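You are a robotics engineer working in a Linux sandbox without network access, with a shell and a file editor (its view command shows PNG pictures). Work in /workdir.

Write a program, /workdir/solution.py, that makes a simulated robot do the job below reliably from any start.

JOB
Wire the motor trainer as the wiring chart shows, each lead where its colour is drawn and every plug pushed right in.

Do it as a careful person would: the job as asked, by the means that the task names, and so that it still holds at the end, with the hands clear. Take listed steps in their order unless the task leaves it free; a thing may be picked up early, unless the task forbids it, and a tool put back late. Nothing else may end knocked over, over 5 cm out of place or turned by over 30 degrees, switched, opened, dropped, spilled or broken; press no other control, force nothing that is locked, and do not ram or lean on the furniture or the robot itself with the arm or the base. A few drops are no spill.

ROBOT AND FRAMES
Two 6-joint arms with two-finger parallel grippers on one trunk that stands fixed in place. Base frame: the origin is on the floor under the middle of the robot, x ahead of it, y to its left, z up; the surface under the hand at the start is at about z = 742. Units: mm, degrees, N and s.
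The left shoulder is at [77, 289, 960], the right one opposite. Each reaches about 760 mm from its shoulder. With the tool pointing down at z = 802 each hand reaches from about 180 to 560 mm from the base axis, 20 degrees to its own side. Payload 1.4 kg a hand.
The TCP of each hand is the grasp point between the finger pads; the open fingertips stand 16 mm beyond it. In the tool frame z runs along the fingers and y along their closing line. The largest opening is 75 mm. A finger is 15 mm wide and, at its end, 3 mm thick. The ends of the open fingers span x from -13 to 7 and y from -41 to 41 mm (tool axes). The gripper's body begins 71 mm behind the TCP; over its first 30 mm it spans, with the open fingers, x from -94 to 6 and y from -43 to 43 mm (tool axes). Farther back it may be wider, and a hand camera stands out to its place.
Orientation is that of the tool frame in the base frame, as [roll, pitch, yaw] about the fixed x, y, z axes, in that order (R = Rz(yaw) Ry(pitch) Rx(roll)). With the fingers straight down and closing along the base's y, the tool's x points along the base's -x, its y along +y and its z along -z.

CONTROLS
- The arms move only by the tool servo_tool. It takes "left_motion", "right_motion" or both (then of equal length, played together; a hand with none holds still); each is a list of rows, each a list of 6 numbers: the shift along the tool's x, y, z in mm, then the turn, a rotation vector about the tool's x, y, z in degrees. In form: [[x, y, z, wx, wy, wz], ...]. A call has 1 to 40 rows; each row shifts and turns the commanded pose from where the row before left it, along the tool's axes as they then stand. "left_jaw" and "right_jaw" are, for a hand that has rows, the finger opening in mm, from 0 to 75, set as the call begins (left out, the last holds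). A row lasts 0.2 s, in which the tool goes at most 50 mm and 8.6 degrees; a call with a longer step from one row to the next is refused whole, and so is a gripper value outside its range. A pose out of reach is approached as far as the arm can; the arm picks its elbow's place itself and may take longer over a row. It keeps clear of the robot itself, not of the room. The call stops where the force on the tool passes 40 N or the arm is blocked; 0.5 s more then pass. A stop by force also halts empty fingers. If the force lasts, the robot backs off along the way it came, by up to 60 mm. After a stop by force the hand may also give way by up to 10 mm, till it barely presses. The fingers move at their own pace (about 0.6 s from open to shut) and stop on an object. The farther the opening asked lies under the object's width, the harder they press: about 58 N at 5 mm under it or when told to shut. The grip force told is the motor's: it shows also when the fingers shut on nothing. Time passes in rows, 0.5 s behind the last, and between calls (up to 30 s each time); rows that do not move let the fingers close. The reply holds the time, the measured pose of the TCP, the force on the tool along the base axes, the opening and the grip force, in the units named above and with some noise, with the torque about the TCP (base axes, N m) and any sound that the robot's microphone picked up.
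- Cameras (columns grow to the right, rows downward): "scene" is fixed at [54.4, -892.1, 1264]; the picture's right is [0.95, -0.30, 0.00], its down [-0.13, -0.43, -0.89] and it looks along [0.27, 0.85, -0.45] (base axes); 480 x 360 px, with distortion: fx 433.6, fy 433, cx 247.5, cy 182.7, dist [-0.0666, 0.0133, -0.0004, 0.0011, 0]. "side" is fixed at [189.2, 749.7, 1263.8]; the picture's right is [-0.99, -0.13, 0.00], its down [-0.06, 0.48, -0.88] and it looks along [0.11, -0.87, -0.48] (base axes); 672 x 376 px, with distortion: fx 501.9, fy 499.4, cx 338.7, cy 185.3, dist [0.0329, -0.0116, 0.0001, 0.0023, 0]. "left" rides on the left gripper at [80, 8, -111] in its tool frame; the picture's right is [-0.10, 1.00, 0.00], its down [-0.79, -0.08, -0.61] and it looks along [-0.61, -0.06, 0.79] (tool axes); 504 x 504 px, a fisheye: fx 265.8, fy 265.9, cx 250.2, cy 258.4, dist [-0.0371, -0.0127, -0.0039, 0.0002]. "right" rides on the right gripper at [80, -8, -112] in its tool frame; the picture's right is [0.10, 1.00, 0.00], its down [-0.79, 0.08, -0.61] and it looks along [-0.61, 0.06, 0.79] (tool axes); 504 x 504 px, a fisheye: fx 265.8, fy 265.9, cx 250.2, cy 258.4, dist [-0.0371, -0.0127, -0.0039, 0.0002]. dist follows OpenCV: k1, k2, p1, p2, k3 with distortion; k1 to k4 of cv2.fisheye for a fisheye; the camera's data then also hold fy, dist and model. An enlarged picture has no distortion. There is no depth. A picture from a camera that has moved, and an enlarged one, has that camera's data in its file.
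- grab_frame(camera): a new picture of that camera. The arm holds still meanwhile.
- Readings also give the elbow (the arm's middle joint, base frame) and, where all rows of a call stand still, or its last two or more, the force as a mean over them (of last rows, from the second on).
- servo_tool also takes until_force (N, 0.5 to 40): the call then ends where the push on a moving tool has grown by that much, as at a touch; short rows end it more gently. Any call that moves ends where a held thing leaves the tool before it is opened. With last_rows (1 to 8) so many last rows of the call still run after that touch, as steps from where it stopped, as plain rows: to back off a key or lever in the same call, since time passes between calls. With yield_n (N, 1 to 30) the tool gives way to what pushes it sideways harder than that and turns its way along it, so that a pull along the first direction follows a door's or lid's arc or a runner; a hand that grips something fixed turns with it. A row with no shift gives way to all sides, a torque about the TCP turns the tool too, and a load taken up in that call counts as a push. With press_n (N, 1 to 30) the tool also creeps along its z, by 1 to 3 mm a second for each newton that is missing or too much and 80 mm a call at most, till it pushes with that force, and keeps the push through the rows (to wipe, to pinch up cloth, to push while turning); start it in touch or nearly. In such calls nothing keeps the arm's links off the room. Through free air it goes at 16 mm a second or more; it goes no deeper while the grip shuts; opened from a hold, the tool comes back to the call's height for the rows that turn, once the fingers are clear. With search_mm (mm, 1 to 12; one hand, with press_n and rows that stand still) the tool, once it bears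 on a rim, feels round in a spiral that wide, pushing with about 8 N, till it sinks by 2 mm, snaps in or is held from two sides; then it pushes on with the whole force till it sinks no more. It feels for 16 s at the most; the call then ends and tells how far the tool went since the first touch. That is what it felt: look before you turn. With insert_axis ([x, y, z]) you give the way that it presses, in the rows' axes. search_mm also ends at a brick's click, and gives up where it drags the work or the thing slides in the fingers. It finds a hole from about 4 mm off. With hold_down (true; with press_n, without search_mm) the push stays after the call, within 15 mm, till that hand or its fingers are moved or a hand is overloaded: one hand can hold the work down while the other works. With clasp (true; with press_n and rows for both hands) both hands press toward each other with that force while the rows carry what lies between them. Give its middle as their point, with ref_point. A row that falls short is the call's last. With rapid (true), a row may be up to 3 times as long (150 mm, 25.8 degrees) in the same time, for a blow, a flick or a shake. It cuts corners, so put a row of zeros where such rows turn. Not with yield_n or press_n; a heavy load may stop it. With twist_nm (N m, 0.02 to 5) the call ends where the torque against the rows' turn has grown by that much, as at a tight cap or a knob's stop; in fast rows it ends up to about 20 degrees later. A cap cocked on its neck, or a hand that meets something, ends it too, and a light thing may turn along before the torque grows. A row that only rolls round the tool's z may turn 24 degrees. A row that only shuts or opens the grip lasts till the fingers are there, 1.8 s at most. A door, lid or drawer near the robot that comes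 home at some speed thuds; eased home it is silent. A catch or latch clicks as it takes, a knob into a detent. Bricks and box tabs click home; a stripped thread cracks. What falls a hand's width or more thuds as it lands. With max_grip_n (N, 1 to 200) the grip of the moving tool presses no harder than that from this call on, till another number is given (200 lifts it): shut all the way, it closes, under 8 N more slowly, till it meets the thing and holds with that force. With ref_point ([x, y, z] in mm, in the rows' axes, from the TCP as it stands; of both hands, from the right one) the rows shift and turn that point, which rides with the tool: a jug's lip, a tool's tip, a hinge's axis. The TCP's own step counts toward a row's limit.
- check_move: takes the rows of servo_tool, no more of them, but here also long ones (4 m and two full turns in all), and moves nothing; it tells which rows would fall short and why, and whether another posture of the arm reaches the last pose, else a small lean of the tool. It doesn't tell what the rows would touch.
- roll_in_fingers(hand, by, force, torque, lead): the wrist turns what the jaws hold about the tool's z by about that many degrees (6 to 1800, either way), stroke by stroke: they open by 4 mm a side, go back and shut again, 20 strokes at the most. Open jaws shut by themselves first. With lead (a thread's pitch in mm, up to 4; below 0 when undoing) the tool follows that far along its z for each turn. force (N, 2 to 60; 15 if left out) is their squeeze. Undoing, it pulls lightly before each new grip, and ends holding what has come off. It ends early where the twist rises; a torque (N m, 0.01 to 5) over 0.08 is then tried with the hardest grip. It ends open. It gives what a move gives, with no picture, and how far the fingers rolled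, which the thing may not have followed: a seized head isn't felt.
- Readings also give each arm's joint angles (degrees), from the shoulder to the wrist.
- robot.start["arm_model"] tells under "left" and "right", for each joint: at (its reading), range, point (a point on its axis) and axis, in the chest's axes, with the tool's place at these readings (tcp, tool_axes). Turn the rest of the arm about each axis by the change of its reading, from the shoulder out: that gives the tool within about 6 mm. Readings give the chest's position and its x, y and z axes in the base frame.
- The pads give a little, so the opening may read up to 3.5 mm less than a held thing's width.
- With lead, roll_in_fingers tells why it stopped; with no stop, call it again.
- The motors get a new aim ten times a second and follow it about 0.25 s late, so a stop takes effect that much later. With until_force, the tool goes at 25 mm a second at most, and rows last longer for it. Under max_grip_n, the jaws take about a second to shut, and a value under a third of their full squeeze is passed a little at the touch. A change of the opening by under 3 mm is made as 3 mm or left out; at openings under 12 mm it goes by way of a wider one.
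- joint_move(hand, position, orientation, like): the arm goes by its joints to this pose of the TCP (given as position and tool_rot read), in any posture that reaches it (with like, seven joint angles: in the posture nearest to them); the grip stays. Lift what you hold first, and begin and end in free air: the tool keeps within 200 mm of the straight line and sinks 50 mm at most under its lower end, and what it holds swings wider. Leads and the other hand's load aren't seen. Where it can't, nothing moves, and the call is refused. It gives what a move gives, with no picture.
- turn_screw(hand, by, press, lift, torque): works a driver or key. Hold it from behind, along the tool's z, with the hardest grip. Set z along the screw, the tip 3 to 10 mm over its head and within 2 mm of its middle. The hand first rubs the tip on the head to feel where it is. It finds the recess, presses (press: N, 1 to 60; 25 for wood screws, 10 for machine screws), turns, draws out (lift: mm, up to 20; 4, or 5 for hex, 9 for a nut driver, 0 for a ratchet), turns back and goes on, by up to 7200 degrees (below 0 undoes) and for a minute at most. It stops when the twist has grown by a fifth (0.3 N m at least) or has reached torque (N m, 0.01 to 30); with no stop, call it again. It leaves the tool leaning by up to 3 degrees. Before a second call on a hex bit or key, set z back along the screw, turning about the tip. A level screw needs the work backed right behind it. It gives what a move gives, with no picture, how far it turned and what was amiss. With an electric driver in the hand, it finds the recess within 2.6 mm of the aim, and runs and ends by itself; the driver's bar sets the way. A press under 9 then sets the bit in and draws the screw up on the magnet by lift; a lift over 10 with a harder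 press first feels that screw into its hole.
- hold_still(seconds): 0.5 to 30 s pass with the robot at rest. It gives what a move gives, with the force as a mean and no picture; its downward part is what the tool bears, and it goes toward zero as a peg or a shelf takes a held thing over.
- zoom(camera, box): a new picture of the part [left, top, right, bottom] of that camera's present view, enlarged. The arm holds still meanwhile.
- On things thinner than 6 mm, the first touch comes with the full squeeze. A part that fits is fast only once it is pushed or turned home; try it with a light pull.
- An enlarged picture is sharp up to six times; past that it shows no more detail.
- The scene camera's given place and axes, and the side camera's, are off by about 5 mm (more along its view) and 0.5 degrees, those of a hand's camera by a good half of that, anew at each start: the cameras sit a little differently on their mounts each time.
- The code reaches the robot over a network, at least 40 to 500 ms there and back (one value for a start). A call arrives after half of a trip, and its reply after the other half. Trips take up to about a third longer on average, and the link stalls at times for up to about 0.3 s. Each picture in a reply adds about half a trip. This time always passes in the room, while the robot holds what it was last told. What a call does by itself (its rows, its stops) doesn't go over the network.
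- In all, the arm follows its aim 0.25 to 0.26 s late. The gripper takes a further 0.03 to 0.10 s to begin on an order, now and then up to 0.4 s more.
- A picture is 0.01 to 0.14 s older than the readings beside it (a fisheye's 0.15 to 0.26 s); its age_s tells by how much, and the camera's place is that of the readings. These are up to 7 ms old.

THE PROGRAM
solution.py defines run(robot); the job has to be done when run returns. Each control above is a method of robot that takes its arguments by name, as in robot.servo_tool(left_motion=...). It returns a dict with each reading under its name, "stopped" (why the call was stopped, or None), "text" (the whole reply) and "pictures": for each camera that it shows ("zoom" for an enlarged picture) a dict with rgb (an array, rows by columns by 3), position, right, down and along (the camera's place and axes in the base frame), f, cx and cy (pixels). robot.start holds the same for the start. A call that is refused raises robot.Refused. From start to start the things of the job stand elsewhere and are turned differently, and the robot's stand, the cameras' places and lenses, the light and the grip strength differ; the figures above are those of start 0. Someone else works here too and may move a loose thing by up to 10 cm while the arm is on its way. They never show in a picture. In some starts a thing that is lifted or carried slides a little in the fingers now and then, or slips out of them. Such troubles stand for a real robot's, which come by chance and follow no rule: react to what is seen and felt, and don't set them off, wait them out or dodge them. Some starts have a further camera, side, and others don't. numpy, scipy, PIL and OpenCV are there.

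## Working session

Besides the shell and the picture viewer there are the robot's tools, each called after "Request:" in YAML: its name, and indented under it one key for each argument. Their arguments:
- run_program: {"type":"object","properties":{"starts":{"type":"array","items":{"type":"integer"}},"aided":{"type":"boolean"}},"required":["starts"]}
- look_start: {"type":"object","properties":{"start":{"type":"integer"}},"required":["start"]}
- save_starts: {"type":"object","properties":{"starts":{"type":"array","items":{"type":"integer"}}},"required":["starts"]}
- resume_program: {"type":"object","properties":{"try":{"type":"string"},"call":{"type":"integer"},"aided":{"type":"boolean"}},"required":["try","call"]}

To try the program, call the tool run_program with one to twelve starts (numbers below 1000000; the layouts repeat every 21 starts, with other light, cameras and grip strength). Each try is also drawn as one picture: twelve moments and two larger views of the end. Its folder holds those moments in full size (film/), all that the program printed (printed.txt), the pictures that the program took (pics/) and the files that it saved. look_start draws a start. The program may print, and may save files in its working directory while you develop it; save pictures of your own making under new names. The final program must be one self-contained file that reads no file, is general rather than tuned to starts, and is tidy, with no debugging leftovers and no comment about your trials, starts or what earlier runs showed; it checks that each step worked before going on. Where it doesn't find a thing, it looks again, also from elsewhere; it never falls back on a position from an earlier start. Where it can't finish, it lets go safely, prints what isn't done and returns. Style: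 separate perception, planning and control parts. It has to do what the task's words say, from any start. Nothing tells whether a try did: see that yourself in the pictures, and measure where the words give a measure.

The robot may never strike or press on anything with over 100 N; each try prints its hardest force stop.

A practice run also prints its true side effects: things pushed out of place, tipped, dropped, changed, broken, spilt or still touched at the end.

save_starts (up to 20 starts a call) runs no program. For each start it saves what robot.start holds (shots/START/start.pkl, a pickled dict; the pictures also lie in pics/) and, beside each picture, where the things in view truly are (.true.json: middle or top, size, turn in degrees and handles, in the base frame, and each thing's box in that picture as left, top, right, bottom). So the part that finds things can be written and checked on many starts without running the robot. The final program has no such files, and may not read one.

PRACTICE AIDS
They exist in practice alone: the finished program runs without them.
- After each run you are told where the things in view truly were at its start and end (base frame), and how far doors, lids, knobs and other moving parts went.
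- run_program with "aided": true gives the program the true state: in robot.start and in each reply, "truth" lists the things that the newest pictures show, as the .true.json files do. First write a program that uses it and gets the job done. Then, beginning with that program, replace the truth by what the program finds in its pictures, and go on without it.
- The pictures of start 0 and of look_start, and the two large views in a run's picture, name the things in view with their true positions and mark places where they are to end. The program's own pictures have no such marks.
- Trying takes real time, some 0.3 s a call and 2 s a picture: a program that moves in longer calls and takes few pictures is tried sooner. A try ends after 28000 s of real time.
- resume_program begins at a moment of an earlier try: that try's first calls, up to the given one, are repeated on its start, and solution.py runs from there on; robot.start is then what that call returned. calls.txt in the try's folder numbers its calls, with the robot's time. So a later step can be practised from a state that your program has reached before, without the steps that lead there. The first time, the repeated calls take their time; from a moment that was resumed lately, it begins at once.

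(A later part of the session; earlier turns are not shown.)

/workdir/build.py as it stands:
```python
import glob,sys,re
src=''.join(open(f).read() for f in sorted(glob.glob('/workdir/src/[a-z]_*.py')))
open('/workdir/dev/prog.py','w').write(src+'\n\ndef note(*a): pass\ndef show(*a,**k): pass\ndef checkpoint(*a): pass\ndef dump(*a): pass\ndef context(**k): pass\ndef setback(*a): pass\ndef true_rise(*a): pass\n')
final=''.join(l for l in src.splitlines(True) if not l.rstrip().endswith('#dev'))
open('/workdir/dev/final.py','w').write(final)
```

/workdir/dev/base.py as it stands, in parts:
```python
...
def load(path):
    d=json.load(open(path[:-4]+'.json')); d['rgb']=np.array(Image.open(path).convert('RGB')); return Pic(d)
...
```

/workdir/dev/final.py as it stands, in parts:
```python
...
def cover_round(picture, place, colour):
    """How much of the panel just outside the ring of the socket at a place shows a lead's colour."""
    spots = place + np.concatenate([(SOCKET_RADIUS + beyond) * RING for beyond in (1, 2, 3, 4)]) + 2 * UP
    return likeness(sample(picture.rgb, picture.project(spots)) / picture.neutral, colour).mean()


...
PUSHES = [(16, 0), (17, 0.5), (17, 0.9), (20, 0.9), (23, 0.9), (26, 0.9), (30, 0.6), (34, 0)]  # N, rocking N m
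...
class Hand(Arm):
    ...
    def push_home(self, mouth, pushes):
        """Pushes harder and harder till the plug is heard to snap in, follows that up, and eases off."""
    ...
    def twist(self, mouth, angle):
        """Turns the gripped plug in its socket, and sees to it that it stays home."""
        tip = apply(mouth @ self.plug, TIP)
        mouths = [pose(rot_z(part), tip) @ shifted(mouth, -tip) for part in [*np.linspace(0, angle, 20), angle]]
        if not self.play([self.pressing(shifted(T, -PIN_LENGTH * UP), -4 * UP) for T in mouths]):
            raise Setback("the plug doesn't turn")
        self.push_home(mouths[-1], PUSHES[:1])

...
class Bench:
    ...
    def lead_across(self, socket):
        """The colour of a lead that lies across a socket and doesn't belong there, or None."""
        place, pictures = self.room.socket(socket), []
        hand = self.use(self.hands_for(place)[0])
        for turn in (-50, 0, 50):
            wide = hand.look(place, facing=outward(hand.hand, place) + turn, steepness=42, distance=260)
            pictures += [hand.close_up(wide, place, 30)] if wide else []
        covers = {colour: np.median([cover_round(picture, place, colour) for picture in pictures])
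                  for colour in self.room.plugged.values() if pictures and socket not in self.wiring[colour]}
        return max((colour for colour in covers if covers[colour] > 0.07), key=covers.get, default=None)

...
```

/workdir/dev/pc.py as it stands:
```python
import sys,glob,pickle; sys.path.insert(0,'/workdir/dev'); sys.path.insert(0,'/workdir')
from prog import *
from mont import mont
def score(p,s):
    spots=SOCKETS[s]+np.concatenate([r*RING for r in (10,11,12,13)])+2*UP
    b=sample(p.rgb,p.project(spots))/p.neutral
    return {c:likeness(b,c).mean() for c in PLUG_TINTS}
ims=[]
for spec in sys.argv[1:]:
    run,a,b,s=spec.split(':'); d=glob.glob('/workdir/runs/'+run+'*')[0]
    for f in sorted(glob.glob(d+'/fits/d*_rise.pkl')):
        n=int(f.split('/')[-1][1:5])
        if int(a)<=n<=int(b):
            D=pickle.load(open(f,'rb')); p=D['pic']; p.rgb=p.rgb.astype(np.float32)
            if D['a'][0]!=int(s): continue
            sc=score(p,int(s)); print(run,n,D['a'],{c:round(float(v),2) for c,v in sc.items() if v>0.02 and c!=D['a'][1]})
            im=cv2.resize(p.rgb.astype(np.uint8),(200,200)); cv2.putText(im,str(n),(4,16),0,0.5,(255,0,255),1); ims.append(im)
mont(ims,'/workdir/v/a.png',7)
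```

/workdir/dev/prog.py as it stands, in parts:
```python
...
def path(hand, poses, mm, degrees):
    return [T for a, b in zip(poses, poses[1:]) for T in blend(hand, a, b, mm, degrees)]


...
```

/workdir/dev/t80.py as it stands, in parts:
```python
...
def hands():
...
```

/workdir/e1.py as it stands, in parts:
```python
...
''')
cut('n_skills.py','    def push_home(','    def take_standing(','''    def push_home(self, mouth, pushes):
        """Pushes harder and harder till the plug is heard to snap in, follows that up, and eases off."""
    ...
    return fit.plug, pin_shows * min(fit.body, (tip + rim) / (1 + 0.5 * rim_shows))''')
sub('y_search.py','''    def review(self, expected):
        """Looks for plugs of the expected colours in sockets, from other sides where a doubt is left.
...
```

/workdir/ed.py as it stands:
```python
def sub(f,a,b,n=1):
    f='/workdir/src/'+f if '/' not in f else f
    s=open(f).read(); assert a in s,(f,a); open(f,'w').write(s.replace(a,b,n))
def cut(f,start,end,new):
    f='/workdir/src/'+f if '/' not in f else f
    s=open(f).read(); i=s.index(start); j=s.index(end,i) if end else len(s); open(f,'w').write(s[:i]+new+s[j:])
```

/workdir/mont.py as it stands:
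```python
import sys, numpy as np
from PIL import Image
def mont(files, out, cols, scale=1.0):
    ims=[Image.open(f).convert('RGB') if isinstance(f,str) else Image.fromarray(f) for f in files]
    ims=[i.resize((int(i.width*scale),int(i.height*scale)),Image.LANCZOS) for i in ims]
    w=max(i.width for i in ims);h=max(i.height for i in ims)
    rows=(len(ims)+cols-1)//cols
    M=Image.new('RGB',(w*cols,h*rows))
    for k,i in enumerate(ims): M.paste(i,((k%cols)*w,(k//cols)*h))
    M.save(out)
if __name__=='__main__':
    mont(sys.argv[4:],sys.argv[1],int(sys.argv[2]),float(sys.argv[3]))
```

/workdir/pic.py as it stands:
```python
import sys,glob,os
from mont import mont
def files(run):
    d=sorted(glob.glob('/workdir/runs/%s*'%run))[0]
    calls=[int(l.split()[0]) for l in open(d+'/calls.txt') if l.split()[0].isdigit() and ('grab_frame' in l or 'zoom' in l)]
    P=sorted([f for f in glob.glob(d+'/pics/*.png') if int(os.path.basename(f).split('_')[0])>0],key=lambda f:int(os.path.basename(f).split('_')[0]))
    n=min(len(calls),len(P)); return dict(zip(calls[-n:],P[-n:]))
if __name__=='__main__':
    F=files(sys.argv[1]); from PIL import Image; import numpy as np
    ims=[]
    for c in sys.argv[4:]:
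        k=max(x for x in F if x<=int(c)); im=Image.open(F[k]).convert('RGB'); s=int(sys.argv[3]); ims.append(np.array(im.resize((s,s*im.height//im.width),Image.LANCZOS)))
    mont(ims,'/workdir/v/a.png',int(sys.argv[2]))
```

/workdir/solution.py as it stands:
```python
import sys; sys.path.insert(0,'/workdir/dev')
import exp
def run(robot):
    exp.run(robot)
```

```bash
cd /workdir; cp keep/final061.py solution.py; ./lg 066 | grep -v " held \| desc \| tip \| mount \| line \| lean \| rise \| lag \| holds\| push " | sed 's/{0: .red.*//' | cut -c1-170
```

```text
 4 MOVED [2.5 0.6 1.7] 4
 8 == present orange 7 t=1732 
 17 MISSED [-2.2 -2.3 1.9]
 28 MISSED [-1.9 -0.2 1.1]
 39 MISSED [-2. 2. 0.7]
 50 MISSED [-0.5 3.8 0.5]
 61 MISSED [-3.1 -0.5 0.6]
 72 MISSED [2.9 5.5 0.5]
 77 == present orange 7 t=1794 
 89 MISSED [2.4 3.6 2.3]
 100 MISSED [-2.6 5.3 1.2]
 111 MISSED [-1.2 2.2 1.2]
 129 UNPLUG
 133 pulled 16 -1.8
 140 == present orange 7 t=1895 
 152 MISSED [-1.7 1.9 0.5]
 193 REVIEW {7: [(2.631240555397312, True), (3.3120470488879015, True), (None, True)]}
 202 UNDER {'red': 0.0, 'black': 0.06, 'yellow': 0.0, 'green': 0.0, 'blue': 0.1}
 210 twisted 120.0 [9.2 0.3 15.9 0.4 0.6 0.4] [-3.3 0.1 3.3] 10.8
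 223 REPIVOT
 234 HEARD pop
 234 pulled 16 7.23
 238 == present orange 7 t=2056 
 250 MISSED [-2.5 -1.1 1. ]
 261 MISSED [-0.4 -3. 0.8]
 272 MISSED [-0.9 -2. 0.6]
 290 UNPLUG
 293 pulled 13 4.61
 303 == present orange 7 t=2157 
 315 MISSED [-0.9 -5. 1.2]
 349 STATE ['the orange plug is not pushed right into OUT 2']
 349 == review t=2241 
 383 REVIEW {1: [(None, False), (None, False), (None, False)], 6: [(None, False), (None, False), (None, False)], 7: [(4.325205139298262, True), (4.477163960745013, True),
 393 REVIEW {7: [(4.239156467741591, True), (4.640833295050982, True), (2.1867684450051925, True)]}
 402 UNDER {'red': 0.0, 'yellow': 0.0, 'green': 0.0, 'blue': 0.0}
 402 REPIVOT
 412 HEARD pop
 412 pulled 13 3.17
 416 == present orange 7 t=2339 
 436 UNPLUG
 440 pulled 16 2.84
 450 == present orange 7 t=2416 
 462 MISSED [-4.5 9.3 0.5]
 473 MISSED [-2.1 8.3 0.5]
 481 == present orange 7 t=2453 
 493 MISSED [2.3 0.9 1.2]
 523 == plug black t=2513 
 526 scan black [(0.58, ([278., 164.]), 98)]
 526 fits black []
 528 scan black []
 528 fits black []
 530 scan black [(0.52, ([197., 144.]), -83)]
 530 fits black []
 532 scan black []
 532 fits black []
 534 scan black [(0.55, ([194., 52.]), 68)]
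 534 fits black []
 536 scan black []
 536 fits black []
 538 scan black []
 538 fits black []
 541 scan black [(0.64, ([525., -7.]), -128), (0.55, ([344., -121.]), -30)]
 542 pitches [(1, 0.29, 0.25), (14, 0.41, 0.32), (26, 0.38, 0.29), (37, 0.38, 0.38), (46, 0.28, 0.39), (58, 0.32, 0.36), (-1, 0.25, 0.5), (12, 0.51, 0.38), (24, 0.51, 0.3
 542 fits black [(([526., -5., 801.]), 53, 12, 0.51)]
 545 scan black []
 545 fits black []
 548 scan black [(0.58, ([337., -434.]), 7)]
 548 fits black []
 550 scan black []
 550 fits black []
 552 scan black [(0.54, ([277., -429.]), 172)]
 552 fits black []
 554 scan black []
 554 fits black []
 556 scan black [(0.67, ([247., -359.]), 172), (0.51, ([170., -172.]), -158), (0.51, ([170., -172.]), -158)]
 556 fits black []
 558 scan black [(0.63, ([608., -618.]), 165)]
 558 fits black []
 558 SETBACK no loose black plug is in sight
 571 REVIEW {1: [(None, False), (None, False), (None, False)], 6: [(None, False), (None, False), (None, False)]}
 571 == plug black t=2609 
 573 scan black []
 573 fits black []
 575 scan black []
 575 fits black []
 577 scan black []
 577 fits black []
 579 scan black []
 579 fits black []
 581 scan black []
 581 fits black []
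 583 scan black []
 583 fits black []
 585 scan black []
 585 fits black []
 588 scan black [(0.64, ([350., -210.]), 45), (0.57, ([350., -186.]), -38)]
 588 fits black []
 590 scan black [(0.61, ([309., -310.]), 38), (0.51, ([285., -284.]), -112)]
 590 fits black []
 592 scan black []
 592 fits black []
 594 scan black [(0.57, ([241., -317.]), 38), (0.56, ([219., -293.]), -112)]
 594 fits black []
 596 scan black []
 596 fits black []
 598 scan black [(0.56, ([233., -226.]), 38)]
 598 fits black []
 600 scan black []
 600 fits black []
 600 SETBACK no loose black plug is in sight
 613 REVIEW {1: [(None, False), (None, False), (None, False)], 6: [(None, False), (None, False), (None, False)]}
 613 == plug black t=2688 
 615 scan black [(0.79, ([310., 201.]), 98), (0.62, ([280., 178.]), -83), (0.54, ([342., -0.]), 53)]
 615 fits black []
 617 scan black []
 617 fits black []
 619 scan black [(0.6, ([252., 202.]), -45), (0.54, ([224., 190.]), 112)]
 619 fits black []
 621 scan black []
 621 fits black []
 623 scan black [(0.68, ([269., 89.]), -60), (0.58, ([239., 72.]), -90), (0.51, ([168., 82.]), 120)]
 623 fits black []
 625 scan black [(0.75, ([309., 288.]), 105), (0.55, ([281., 272.]), 120)]
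 625 fits black []
 627 scan black []
 627 fits black []
 630 scan black []
 630 fits black []
 632 scan black []
 632 fits black []
 634 scan black []
 634 fits black []
 636 scan black [(0.53, ([286., -388.]), -165)]
 636 fits black []
 638 scan black []
 638 fits black []
 640 scan black [(0.65, ([241., -307.]), -165)]
 640 fits black []
 642 scan black [(0.58, ([307., -699.]), -30)]
 642 fits black []
 642 SETBACK no loose black plug is in sight
 655 REVIEW {1: [(None, False), (None, False), (None, False)], 6: [(None, False), (None, False), (None, False)]}
 655 == plug black t=2771 
 657 scan black [(0.58, ([279., 165.]), 105)]
 657 fits black []
 659 scan black []
 659 fits black []
 661 scan black []
 661 fits black []
 663 scan black []
 663 fits black []
 665 scan black []
 665 fits black []
 667 scan black []
 667 fits black []
 669 scan black []
 669 fits black []
 672 scan black [(0.64, ([525., -7.]), -128), (0.56, ([345., -114.]), -22)]
 673 pitches [(0, 0.34, 0.34), (14, 0.4, 0.38), (25, 0.48, 0.43), (36, 0.42, 0.45), (49, 0.4, 0.46), (60, 0.34, 0.44), (3, 0.35, 0.2), (17, 0.28, 0.17), (24, 0.32, 0.56),
 673 fits black [(([522., -10., 806.]), -124, 25, 0.48)]
 676 scan black []
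 676 fits black []
 679 scan black []
 679 fits black []
 681 scan black []
 681 fits black []
 683 scan black [(0.64, ([279., -426.]), 172)]
 683 fits black []
 685 scan black []
 685 fits black []
 687 scan black [(0.65, ([250., -358.]), 172), (0.52, ([171., -171.]), -158), (0.51, ([161., -111.]), -30)]
 687 fits black []
 689 scan black [(0.68, ([602., -614.]), 165)]
 689 fits black []
 689 SETBACK no loose black plug is in sight
 702 REVIEW {1: [(None, False), (None, False), (None, False)], 6: [(None, False), (None, False), (None, False)]}
 702 == plug black t=2864 
 704 scan black []
 704 fits black []
 706 scan black []
 706 fits black []
 708 scan black []
 708 fits black []
 710 scan black []
 710 fits black []
 712 scan black []
 712 fits black []
 714 scan black []
 714 fits black []
 716 scan black []
 716 fits black []
 719 scan black [(0.94, ([357., -185.]), 53), (0.77, ([359., -163.]), -60)]
 719 fits black []
 721 scan black [(0.58, ([301., -316.]), 23)]
 721 fits black []
 723 scan black []
 723 fits black []
 725 scan black [(0.59, ([242., -316.]), -120), (0.55, ([219., -295.]), -120)]
 725 fits black []
 727 scan black []
 727 fits black []
 729 scan black [(0.54, ([235., -228.]), 38)]
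 729 fits black []
 731 scan black []
 731 fits black []
 731 SETBACK no loose black plug is in sight
 744 REVIEW {1: [(None, False), (None, False), (None, False)], 6: [(None, False), (None, False), (None, False)]}
 744 == plug black t=2944 
 746 scan black [(0.77, ([310., 202.]), -53)]
 746 fits black []
 748 scan black []
 748 fits black []
 750 scan black [(0.69, ([252., 199.]), -53), (0.58, ([223., 187.]), 112)]
 750 fits black []
 752 scan black []
 752 fits black []
 754 scan black [(0.64, ([271., 85.]), -60), (0.53, ([240., 76.]), 82)]
 754 fits black []
 756 scan black [(0.75, ([313., 284.]), 98), (0.59, ([285., 254.]), -98), (0.53, ([275., 274.]), 150)]
 756 fits black []
 758 scan black []
 758 fits black []
 761 scan black []
 761 fits black []
 763 scan black []
 763 fits black []
 765 scan black []
 765 fits black []
 767 scan black [(0.6, ([286., -386.]), -165)]
 767 fits black []
 769 scan black []
 769 fits black []
 771 scan black [(0.75, ([239., -306.]), -165)]
 771 fits black []
 773 scan black [(0.53, ([308., -695.]), -142)]
 773 fits black []
 773 SETBACK no loose black plug is in sight
 786 REVIEW {1: [(None, False), (None, False), (None, False)], 6: [(None, False), (None, False), (None, False)]}
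 786 == plug black t=3027 
 788 scan black [(0.63, ([281., 163.]), 105)]
 788 fits black []
 790 scan black []
 790 fits black []
 792 scan black [(0.64, ([189., 156.]), 142), (0.61, ([223., 164.]), 98), (0.59, ([197., 135.]), -98)]
 792 fits black []
 794 scan black []
 794 fits black []
 796 scan black []
 796 fits black []
 798 scan black []
 798 fits black []
 800 scan black []
 800 fits black []
 803 scan black [(0.62, ([345., -116.]), -22), (0.52, ([521., -14.]), -112)]
 803 fits black []
 805 scan black [(0.5, ([337., -433.]), 15)]
 805 fits black []
 807 scan black []
 807 fits black []
 809 scan black [(0.6, ([276., -427.]), -165)]
 809 fits black []
 811 scan black []
 811 fits black []
 813 scan black [(0.65, ([251., -358.]), 172), (0.5, ([172., -171.]), -158)]
 813 fits black []
 815 scan black []
 815 fits black []
 815 SETBACK no loose black plug is in sight
 828 REVIEW {1: [(None, False), (None, False), (None, False)], 6: [(None, False), (None, False), (None, False)]}
 828 == review t=3105 
 844 REVIEW {}
 844 == plug black t=3122 
 846 scan black []
 846 fits black []
 848 scan black []
 848 fits black []
 850 scan black [(0.58, ([217., 121.]), 98)]
 850 fits black []
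 852 scan black []
 852 fits black []
 854 scan black []
 854 fits black []
 856 scan black []
 856 fits black []
 858 scan black []
 858 fits black []
 861 scan black [(0.94, ([354., -190.]), 45), (0.81, ([359., -163.]), -60)]
 861 fits black []
 863 scan black [(0.64, ([310., -311.]), 38), (0.51, ([284., -286.]), -120)]
 863 fits black []
 865 scan black []
 865 fits black []
 867 scan black [(0.57, ([241., -315.]), 38), (0.53, ([218., -292.]), -120)]
 867 fits black []
 869 scan black []
 869 fits black []
 871 scan black [(0.58, ([239., -218.]), 53), (0.55, ([214., -185.]), 98)]
 871 fits black []
 873 scan black []
 873 fits black []
 873 SETBACK no loose black plug is in sight
 886 REVIEW {1: [(None, False), (None, False), (None, False)], 6: [(None, False), (None, False), (None, False)]}
 886 == plug black t=3205 
 888 scan black [(0.76, ([311., 200.]), -60), (0.58, ([310., 178.]), -120), (0.56, ([276., 193.]), 120)]
 888 fits black []
 890 scan black []
 890 fits black []
 892 scan black [(0.65, ([249., 202.]), 105), (0.51, ([224., 188.]), 112)]
 892 fits black []
 894 scan black []
 894 fits black []
 896 scan black [(0.68, ([268., 89.]), -60), (0.53, ([236., 65.]), -112)]
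 896 fits black []
 898 scan black [(0.8, ([309., 286.]), -53), (0.67, ([271., 274.]), 150), (0.59, ([282., 254.]), -98), (0.53, ([342., 103.]), -15)]
 898 fits black []
 900 scan black []
 900 fits black []
 903 scan black [(0.52, ([520., -9.]), 7)]
 903 fits black []
 905 scan black []
 905 fits black []
 907 scan black []
 907 fits black []
 909 scan black [(0.68, ([286., -387.]), -165)]
 909 fits black []
 911 scan black []
 911 fits black []
 913 scan black [(0.74, ([244., -306.]), -165)]
 913 fits black []
 915 scan black [(0.54, ([307., -696.]), -150)]
 915 fits black []
 915 SETBACK no loose black plug is in sight
 928 REVIEW {1: [(None, False), (None, False), (None, False)], 6: [(None, False), (None, False), (None, False)]}
 928 == plug black t=3287 
 930 scan black [(0.69, ([284., 160.]), 98), (0.63, ([317., -42.]), -165)]
 930 fits black []
 932 scan black []
 932 fits black []
 934 scan black [(0.51, ([197., 140.]), -90)]
 934 fits black []
 936 scan black []
 936 fits black []
 938 scan black [(0.55, ([198., 50.]), -90)]
 938 fits black []
 940 scan black []
 940 fits black []
 942 scan black []
 942 fits black []
 945 scan black [(0.64, ([346., -120.]), -30)]
 945 fits black []
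 947 scan black [(0.67, ([337., -433.]), 15)]
 947 fits black []
 949 scan black []
 949 fits black []
 951 scan black [(0.6, ([280., -427.]), 172)]
 951 fits black []
 953 scan black []
 953 fits black []
 955 scan black [(0.56, ([252., -357.]), 172)]
 955 fits black []
 957 scan black [(0.66, ([605., -615.]), 165)]
 957 fits black []
 957 SETBACK no loose black plug is in sight
 970 REVIEW {1: [(None, False), (None, False), (None, False)], 6: [(None, False), (None, False), (None, False)]}
 970 == plug black t=3367 
 972 scan black []
 972 fits black []
 974 scan black []
 974 fits black []
 976 scan black []
 976 fits black []
 978 scan black []
 978 fits black []
 980 scan black []
 980 fits black []
 982 scan black []
 982 fits black []
 984 scan black []
 984 fits black []
 987 scan black [(0.96, ([356., -189.]), 45), (0.77, ([361., -162.]), -60), (0.52, ([330., -175.]), -120)]
 987 fits black []
 989 scan black [(0.6, ([309., -305.]), 45)]
 989 fits black []
 991 scan black []
 991 fits black []
 993 scan black [(0.57, ([243., -316.]), -120), (0.5, ([203., -297.]), 172)]
 993 fits black []
 995 scan black []
 995 fits black []
 997 scan black [(0.57, ([236., -230.]), 38)]
 997 fits black []
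 999 scan black []
 999 fits black []
 999 SETBACK no loose black plug is in sight
1012 REVIEW {1: [(None, False), (None, False), (None, False)], 6: [(None, False), (None, False), (None, False)]}
1012 == plug black t=3448 
1014 scan black [(0.78, ([308., 202.]), -53), (0.54, ([278., 172.]), -98)]
1014 fits black []
1016 scan black []
1016 fits black []
1018 scan black [(0.55, ([251., 199.]), -53), (0.55, ([224., 182.]), 82), (0.52, ([247., 206.]), 105)]
1018 fits black []
1020 scan black []
1020 fits black []
1022 scan black [(0.59, ([270., 84.]), 82), (0.54, ([237., 68.]), -105)]
1022 fits black []
1024 scan black [(0.81, ([310., 284.]), 98), (0.51, ([272., 273.]), 150)]
1024 fits black []
1026 scan black []
1026 fits black []
1029 scan black [(0.52, ([520., -8.]), 7)]
1029 fits black []
1031 scan black []
1031 fits black []
1033 scan black []
1033 fits black []
1035 scan black [(0.63, ([287., -387.]), -165)]
1035 fits black []
1037 scan black [(0.51, ([713., -261.]), 98)]
1037 fits black []
1039 scan black [(0.71, ([242., -306.]), -165)]
1039 fits black []
1041 scan black []
1041 fits black []
1041 SETBACK no loose black plug is in sight
1054 REVIEW {1: [(None, False), (None, False), (None, False)], 6: [(None, False), (None, False), (None, False)]}
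1054 == plug black t=3530 
1056 scan black [(0.72, ([283., 152.]), 82), (0.51, ([312., -41.]), -165)]
1056 fits black []
1058 scan black []
1058 fits black []
1060 scan black [(0.55, ([183., 158.]), 142), (0.54, ([219., 166.]), -53)]
1060 fits black []
1062 scan black []
1062 fits black []
1064 scan black [(0.56, ([195., 53.]), -83)]
1064 fits black []
1066 scan black []
1066 fits black []
1068 scan black []
1068 fits black []
1071 scan black [(0.62, ([346., -119.]), -30), (0.52, ([523., -8.]), -135)]
1071 fits black []
1073 scan black [(0.55, ([335., -433.]), 23)]
1073 fits black []
1075 scan black []
1075 fits black []
1077 scan black [(0.6, ([275., -428.]), -165)]
1077 fits black []
1079 scan black []
1079 fits black []
1081 scan black [(0.64, ([267., -357.]), -165), (0.57, ([172., -172.]), -158), (0.57, ([172., -172.]), -158)]
1081 fits black []
1083 scan black []
1083 fits black []
1083 SETBACK no loose black plug is in sight
1083 END real 4834 cpu 188
```

```bash
cd /workdir; ./lg 066 200 225 | grep -v " held \| desc \| mount " | cut -c1-150; ./lg 066 500 523 | grep -v " held \| desc \| mount " | cut -c1-150;  ./lg 066 828 844 | grep rise; cd dev; python3 - <<'E'
import sys,pickle,json; sys.path.insert(0,'/workdir'); 
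import harness
from prog import *
from pic import files
u=pickle.Unpickler(open('../runs/062_start219/ck/0032.pkl','rb')); u.persistent_load=lambda i:None; job=u.load()
for h in job.hands.values(): n=np.median(h.greys,0); print(h.hand,len(h.greys),n,(n/n.sum()*1000).round())
import glob
for f in ['059_start212','059_start213']:
    u=pickle.Unpickler(open(sorted(glob.glob('../runs/'+f+'/ck/*'))[0],'rb')); u.persistent_load=lambda i:None; job=u.load()
    for h in job.hands.values(): n=np.median(h.greys,0); print(f,h.hand,len(h.greys),n,(n/n.sum()*1000).round())
E
python3 pc.py 066:180:400:7 066:828:844:7 066:828:844:5 066:349:383:5 066:349:383:6 | head -0
```

```text
 202 UNDER {'red': 0.0, 'black': 0.06, 'yellow': 0.0, 'green': 0.0, 'blue': 0.1}
 210 twisted 120.0 [9.2 0.3 15.9 0.4 0.6 0.4] [-3.3 0.1 3.3] 10.8
 210 lean [0. 0. -1.]
 211 tip [-1.8 -2.7 -20.9] [2.4 0. 14.6] [0. 5. 3. 2. 2. 0.] None
 223 lag 3.13 973.89 977.0
 223 REPIVOT
 503 tip [-0.6 -1.2 -5.4] [1.4 0.6 4.2] [0. 2. 1. 0. -0. 0.] None
 504 tip [-1.2 -0.8 -12.1] [-1. -0.3 11.1] [0. 4. 2. 1. -0. 0.] None
 504 lean [0. 0. -1.]
 505 tip [-1.6 -1.1 -14.4] [0.5 0.3 15.8] [0. 5. 3. 1. -0. 0.] None
 506 tip [-2.2 -0.3 -15.2] [-1.1 -0.5 16.6] [0. 6. 4. 1. -0. 0.] None
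 507 tip [-2.5 -0. -15.6] [-3. -1.5 17.3] [0. 6. 3. 2. 0. 0.] None
 508 tip [-2.4 -0.5 -17.1] [2.4 -0.4 19.4] [0. 7. 4. 2. 0. 0.] None
 509 tip [-2.9 -1.8 -20.8] [-0.9 -0.7 21.1] [0. 7. 4. 2. 0. 0.] snap
 515 rise 7 orange 0.12 0.83 0.81
 515 SEATED orange 7 snap True rise 0.12 True []
 523 lag -3.29 980.27 977.0
 523 == plug black t=2513 {0: 'red', 4: 'red', 2: 'yellow', 8: 'yellow', 3: 'green', 9: 'green', 10: 'blue', 11: 'orange', 5: 'blue', 7: 'orange'}
 828 rise 6 black -0.68 0.58 0.05
 832 rise 5 blue 0.53 0.68 0.73
 833 rise 7 orange 0.48 0.71 0.84
 834 rise 9 green -0.05 0.84 0.96
 835 rise 10 blue 0.34 0.94 0.89
 836 rise 11 orange 0.51 0.83 0.94
 840 rise 0 red 0.25 0.9 0.96
 841 rise 2 yellow 0.06 0.94 0.98
 842 rise 3 green -0.88 0.66 0.96
 843 rise 4 red -0.03 0.74 0.7
 844 rise 8 yellow -0.0 0.76 0.94
left 6 [75.8 89.  69.6] [323. 380. 297.]
right 5 [ 90.2 107.1  81.4] [324. 384. 292.]
059_start212 left 5 [122.9 123.2 121. ] [335. 336. 330.]
059_start212 right 5 [155.8 163.6 163.7] [322. 339. 339.]
059_start213 left 5 [131.5 137.8 144. ] [318. 333. 348.]
059_start213 right 5 [136.2 136.3 139.5] [331. 331. 339.]Exception ignored on flushing sys.stdout:
BrokenPipeError: [Errno 32] Broken pipe
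```

View /workdir/v/a.png

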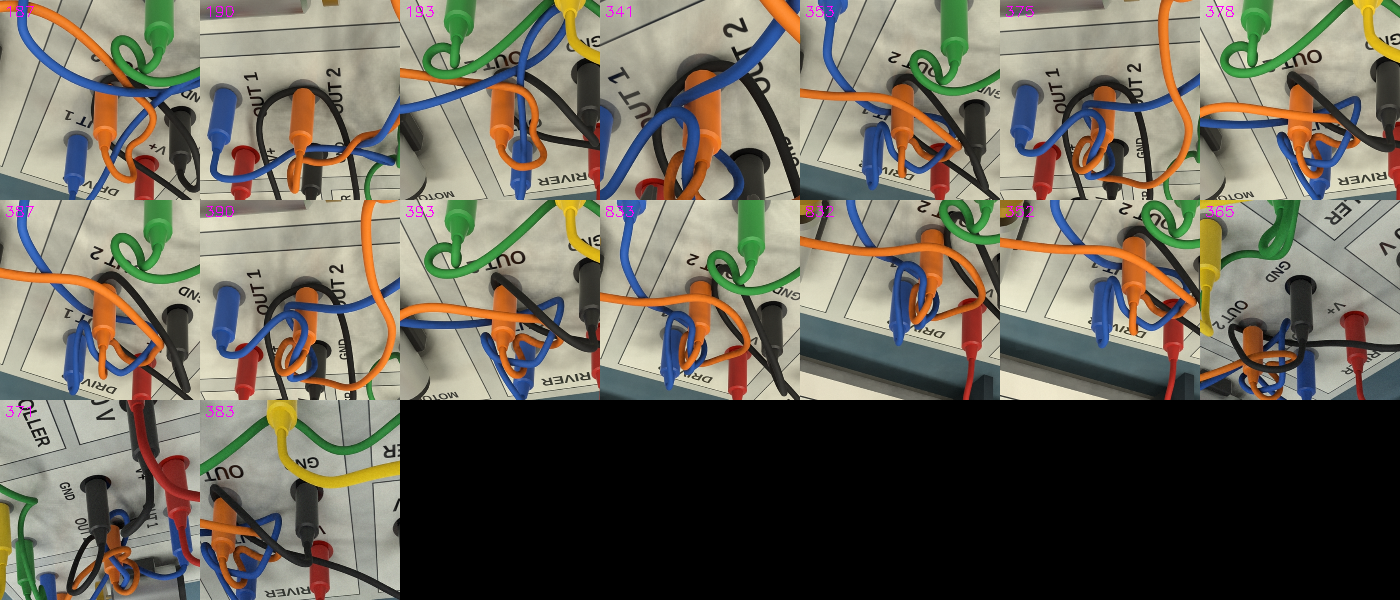

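```bash
cd /workdir; cat > /tmp/e5.py <<'E'
from ed import *
sub('n_skills.py','self.push_home(mouths[-1], PUSHES[:1])','self.push_home(mouths[-1], PUSHES[3:4])')
sub('y_search.py','''        """The colour of a lead that lies across a socket and doesn't belong there, or None."""''','''        """The colour of a lead that lies across a socket and doesn't belong there, or None.

        Such a lead shows beside the socket from all sides, one that passes high over it only from some.
        """''')
sub('y_search.py','np.median([cover_round(picture, place, colour) for picture in pictures])','np.percentile([cover_round(picture, place, colour) for picture in pictures], 25)')
sub('y_search.py','covers[colour] > 0.07','covers[colour] > 0.06')
E
PYTHONPATH=/workdir python3 /tmp/e5.py; python3 build.py; python3 dev/lint.py dev/final.py; cp dev/final.py solution.py; cp dev/final.py keep/final067.py; diff keep/final061.py solution.py | grep '^[<>]' | wc -l; python3 -c "import solution"
```

```text
unused globals []
unused members []
unknown attrs {'x', 'fun', 'jac'}
long [] lines 2439
148
```

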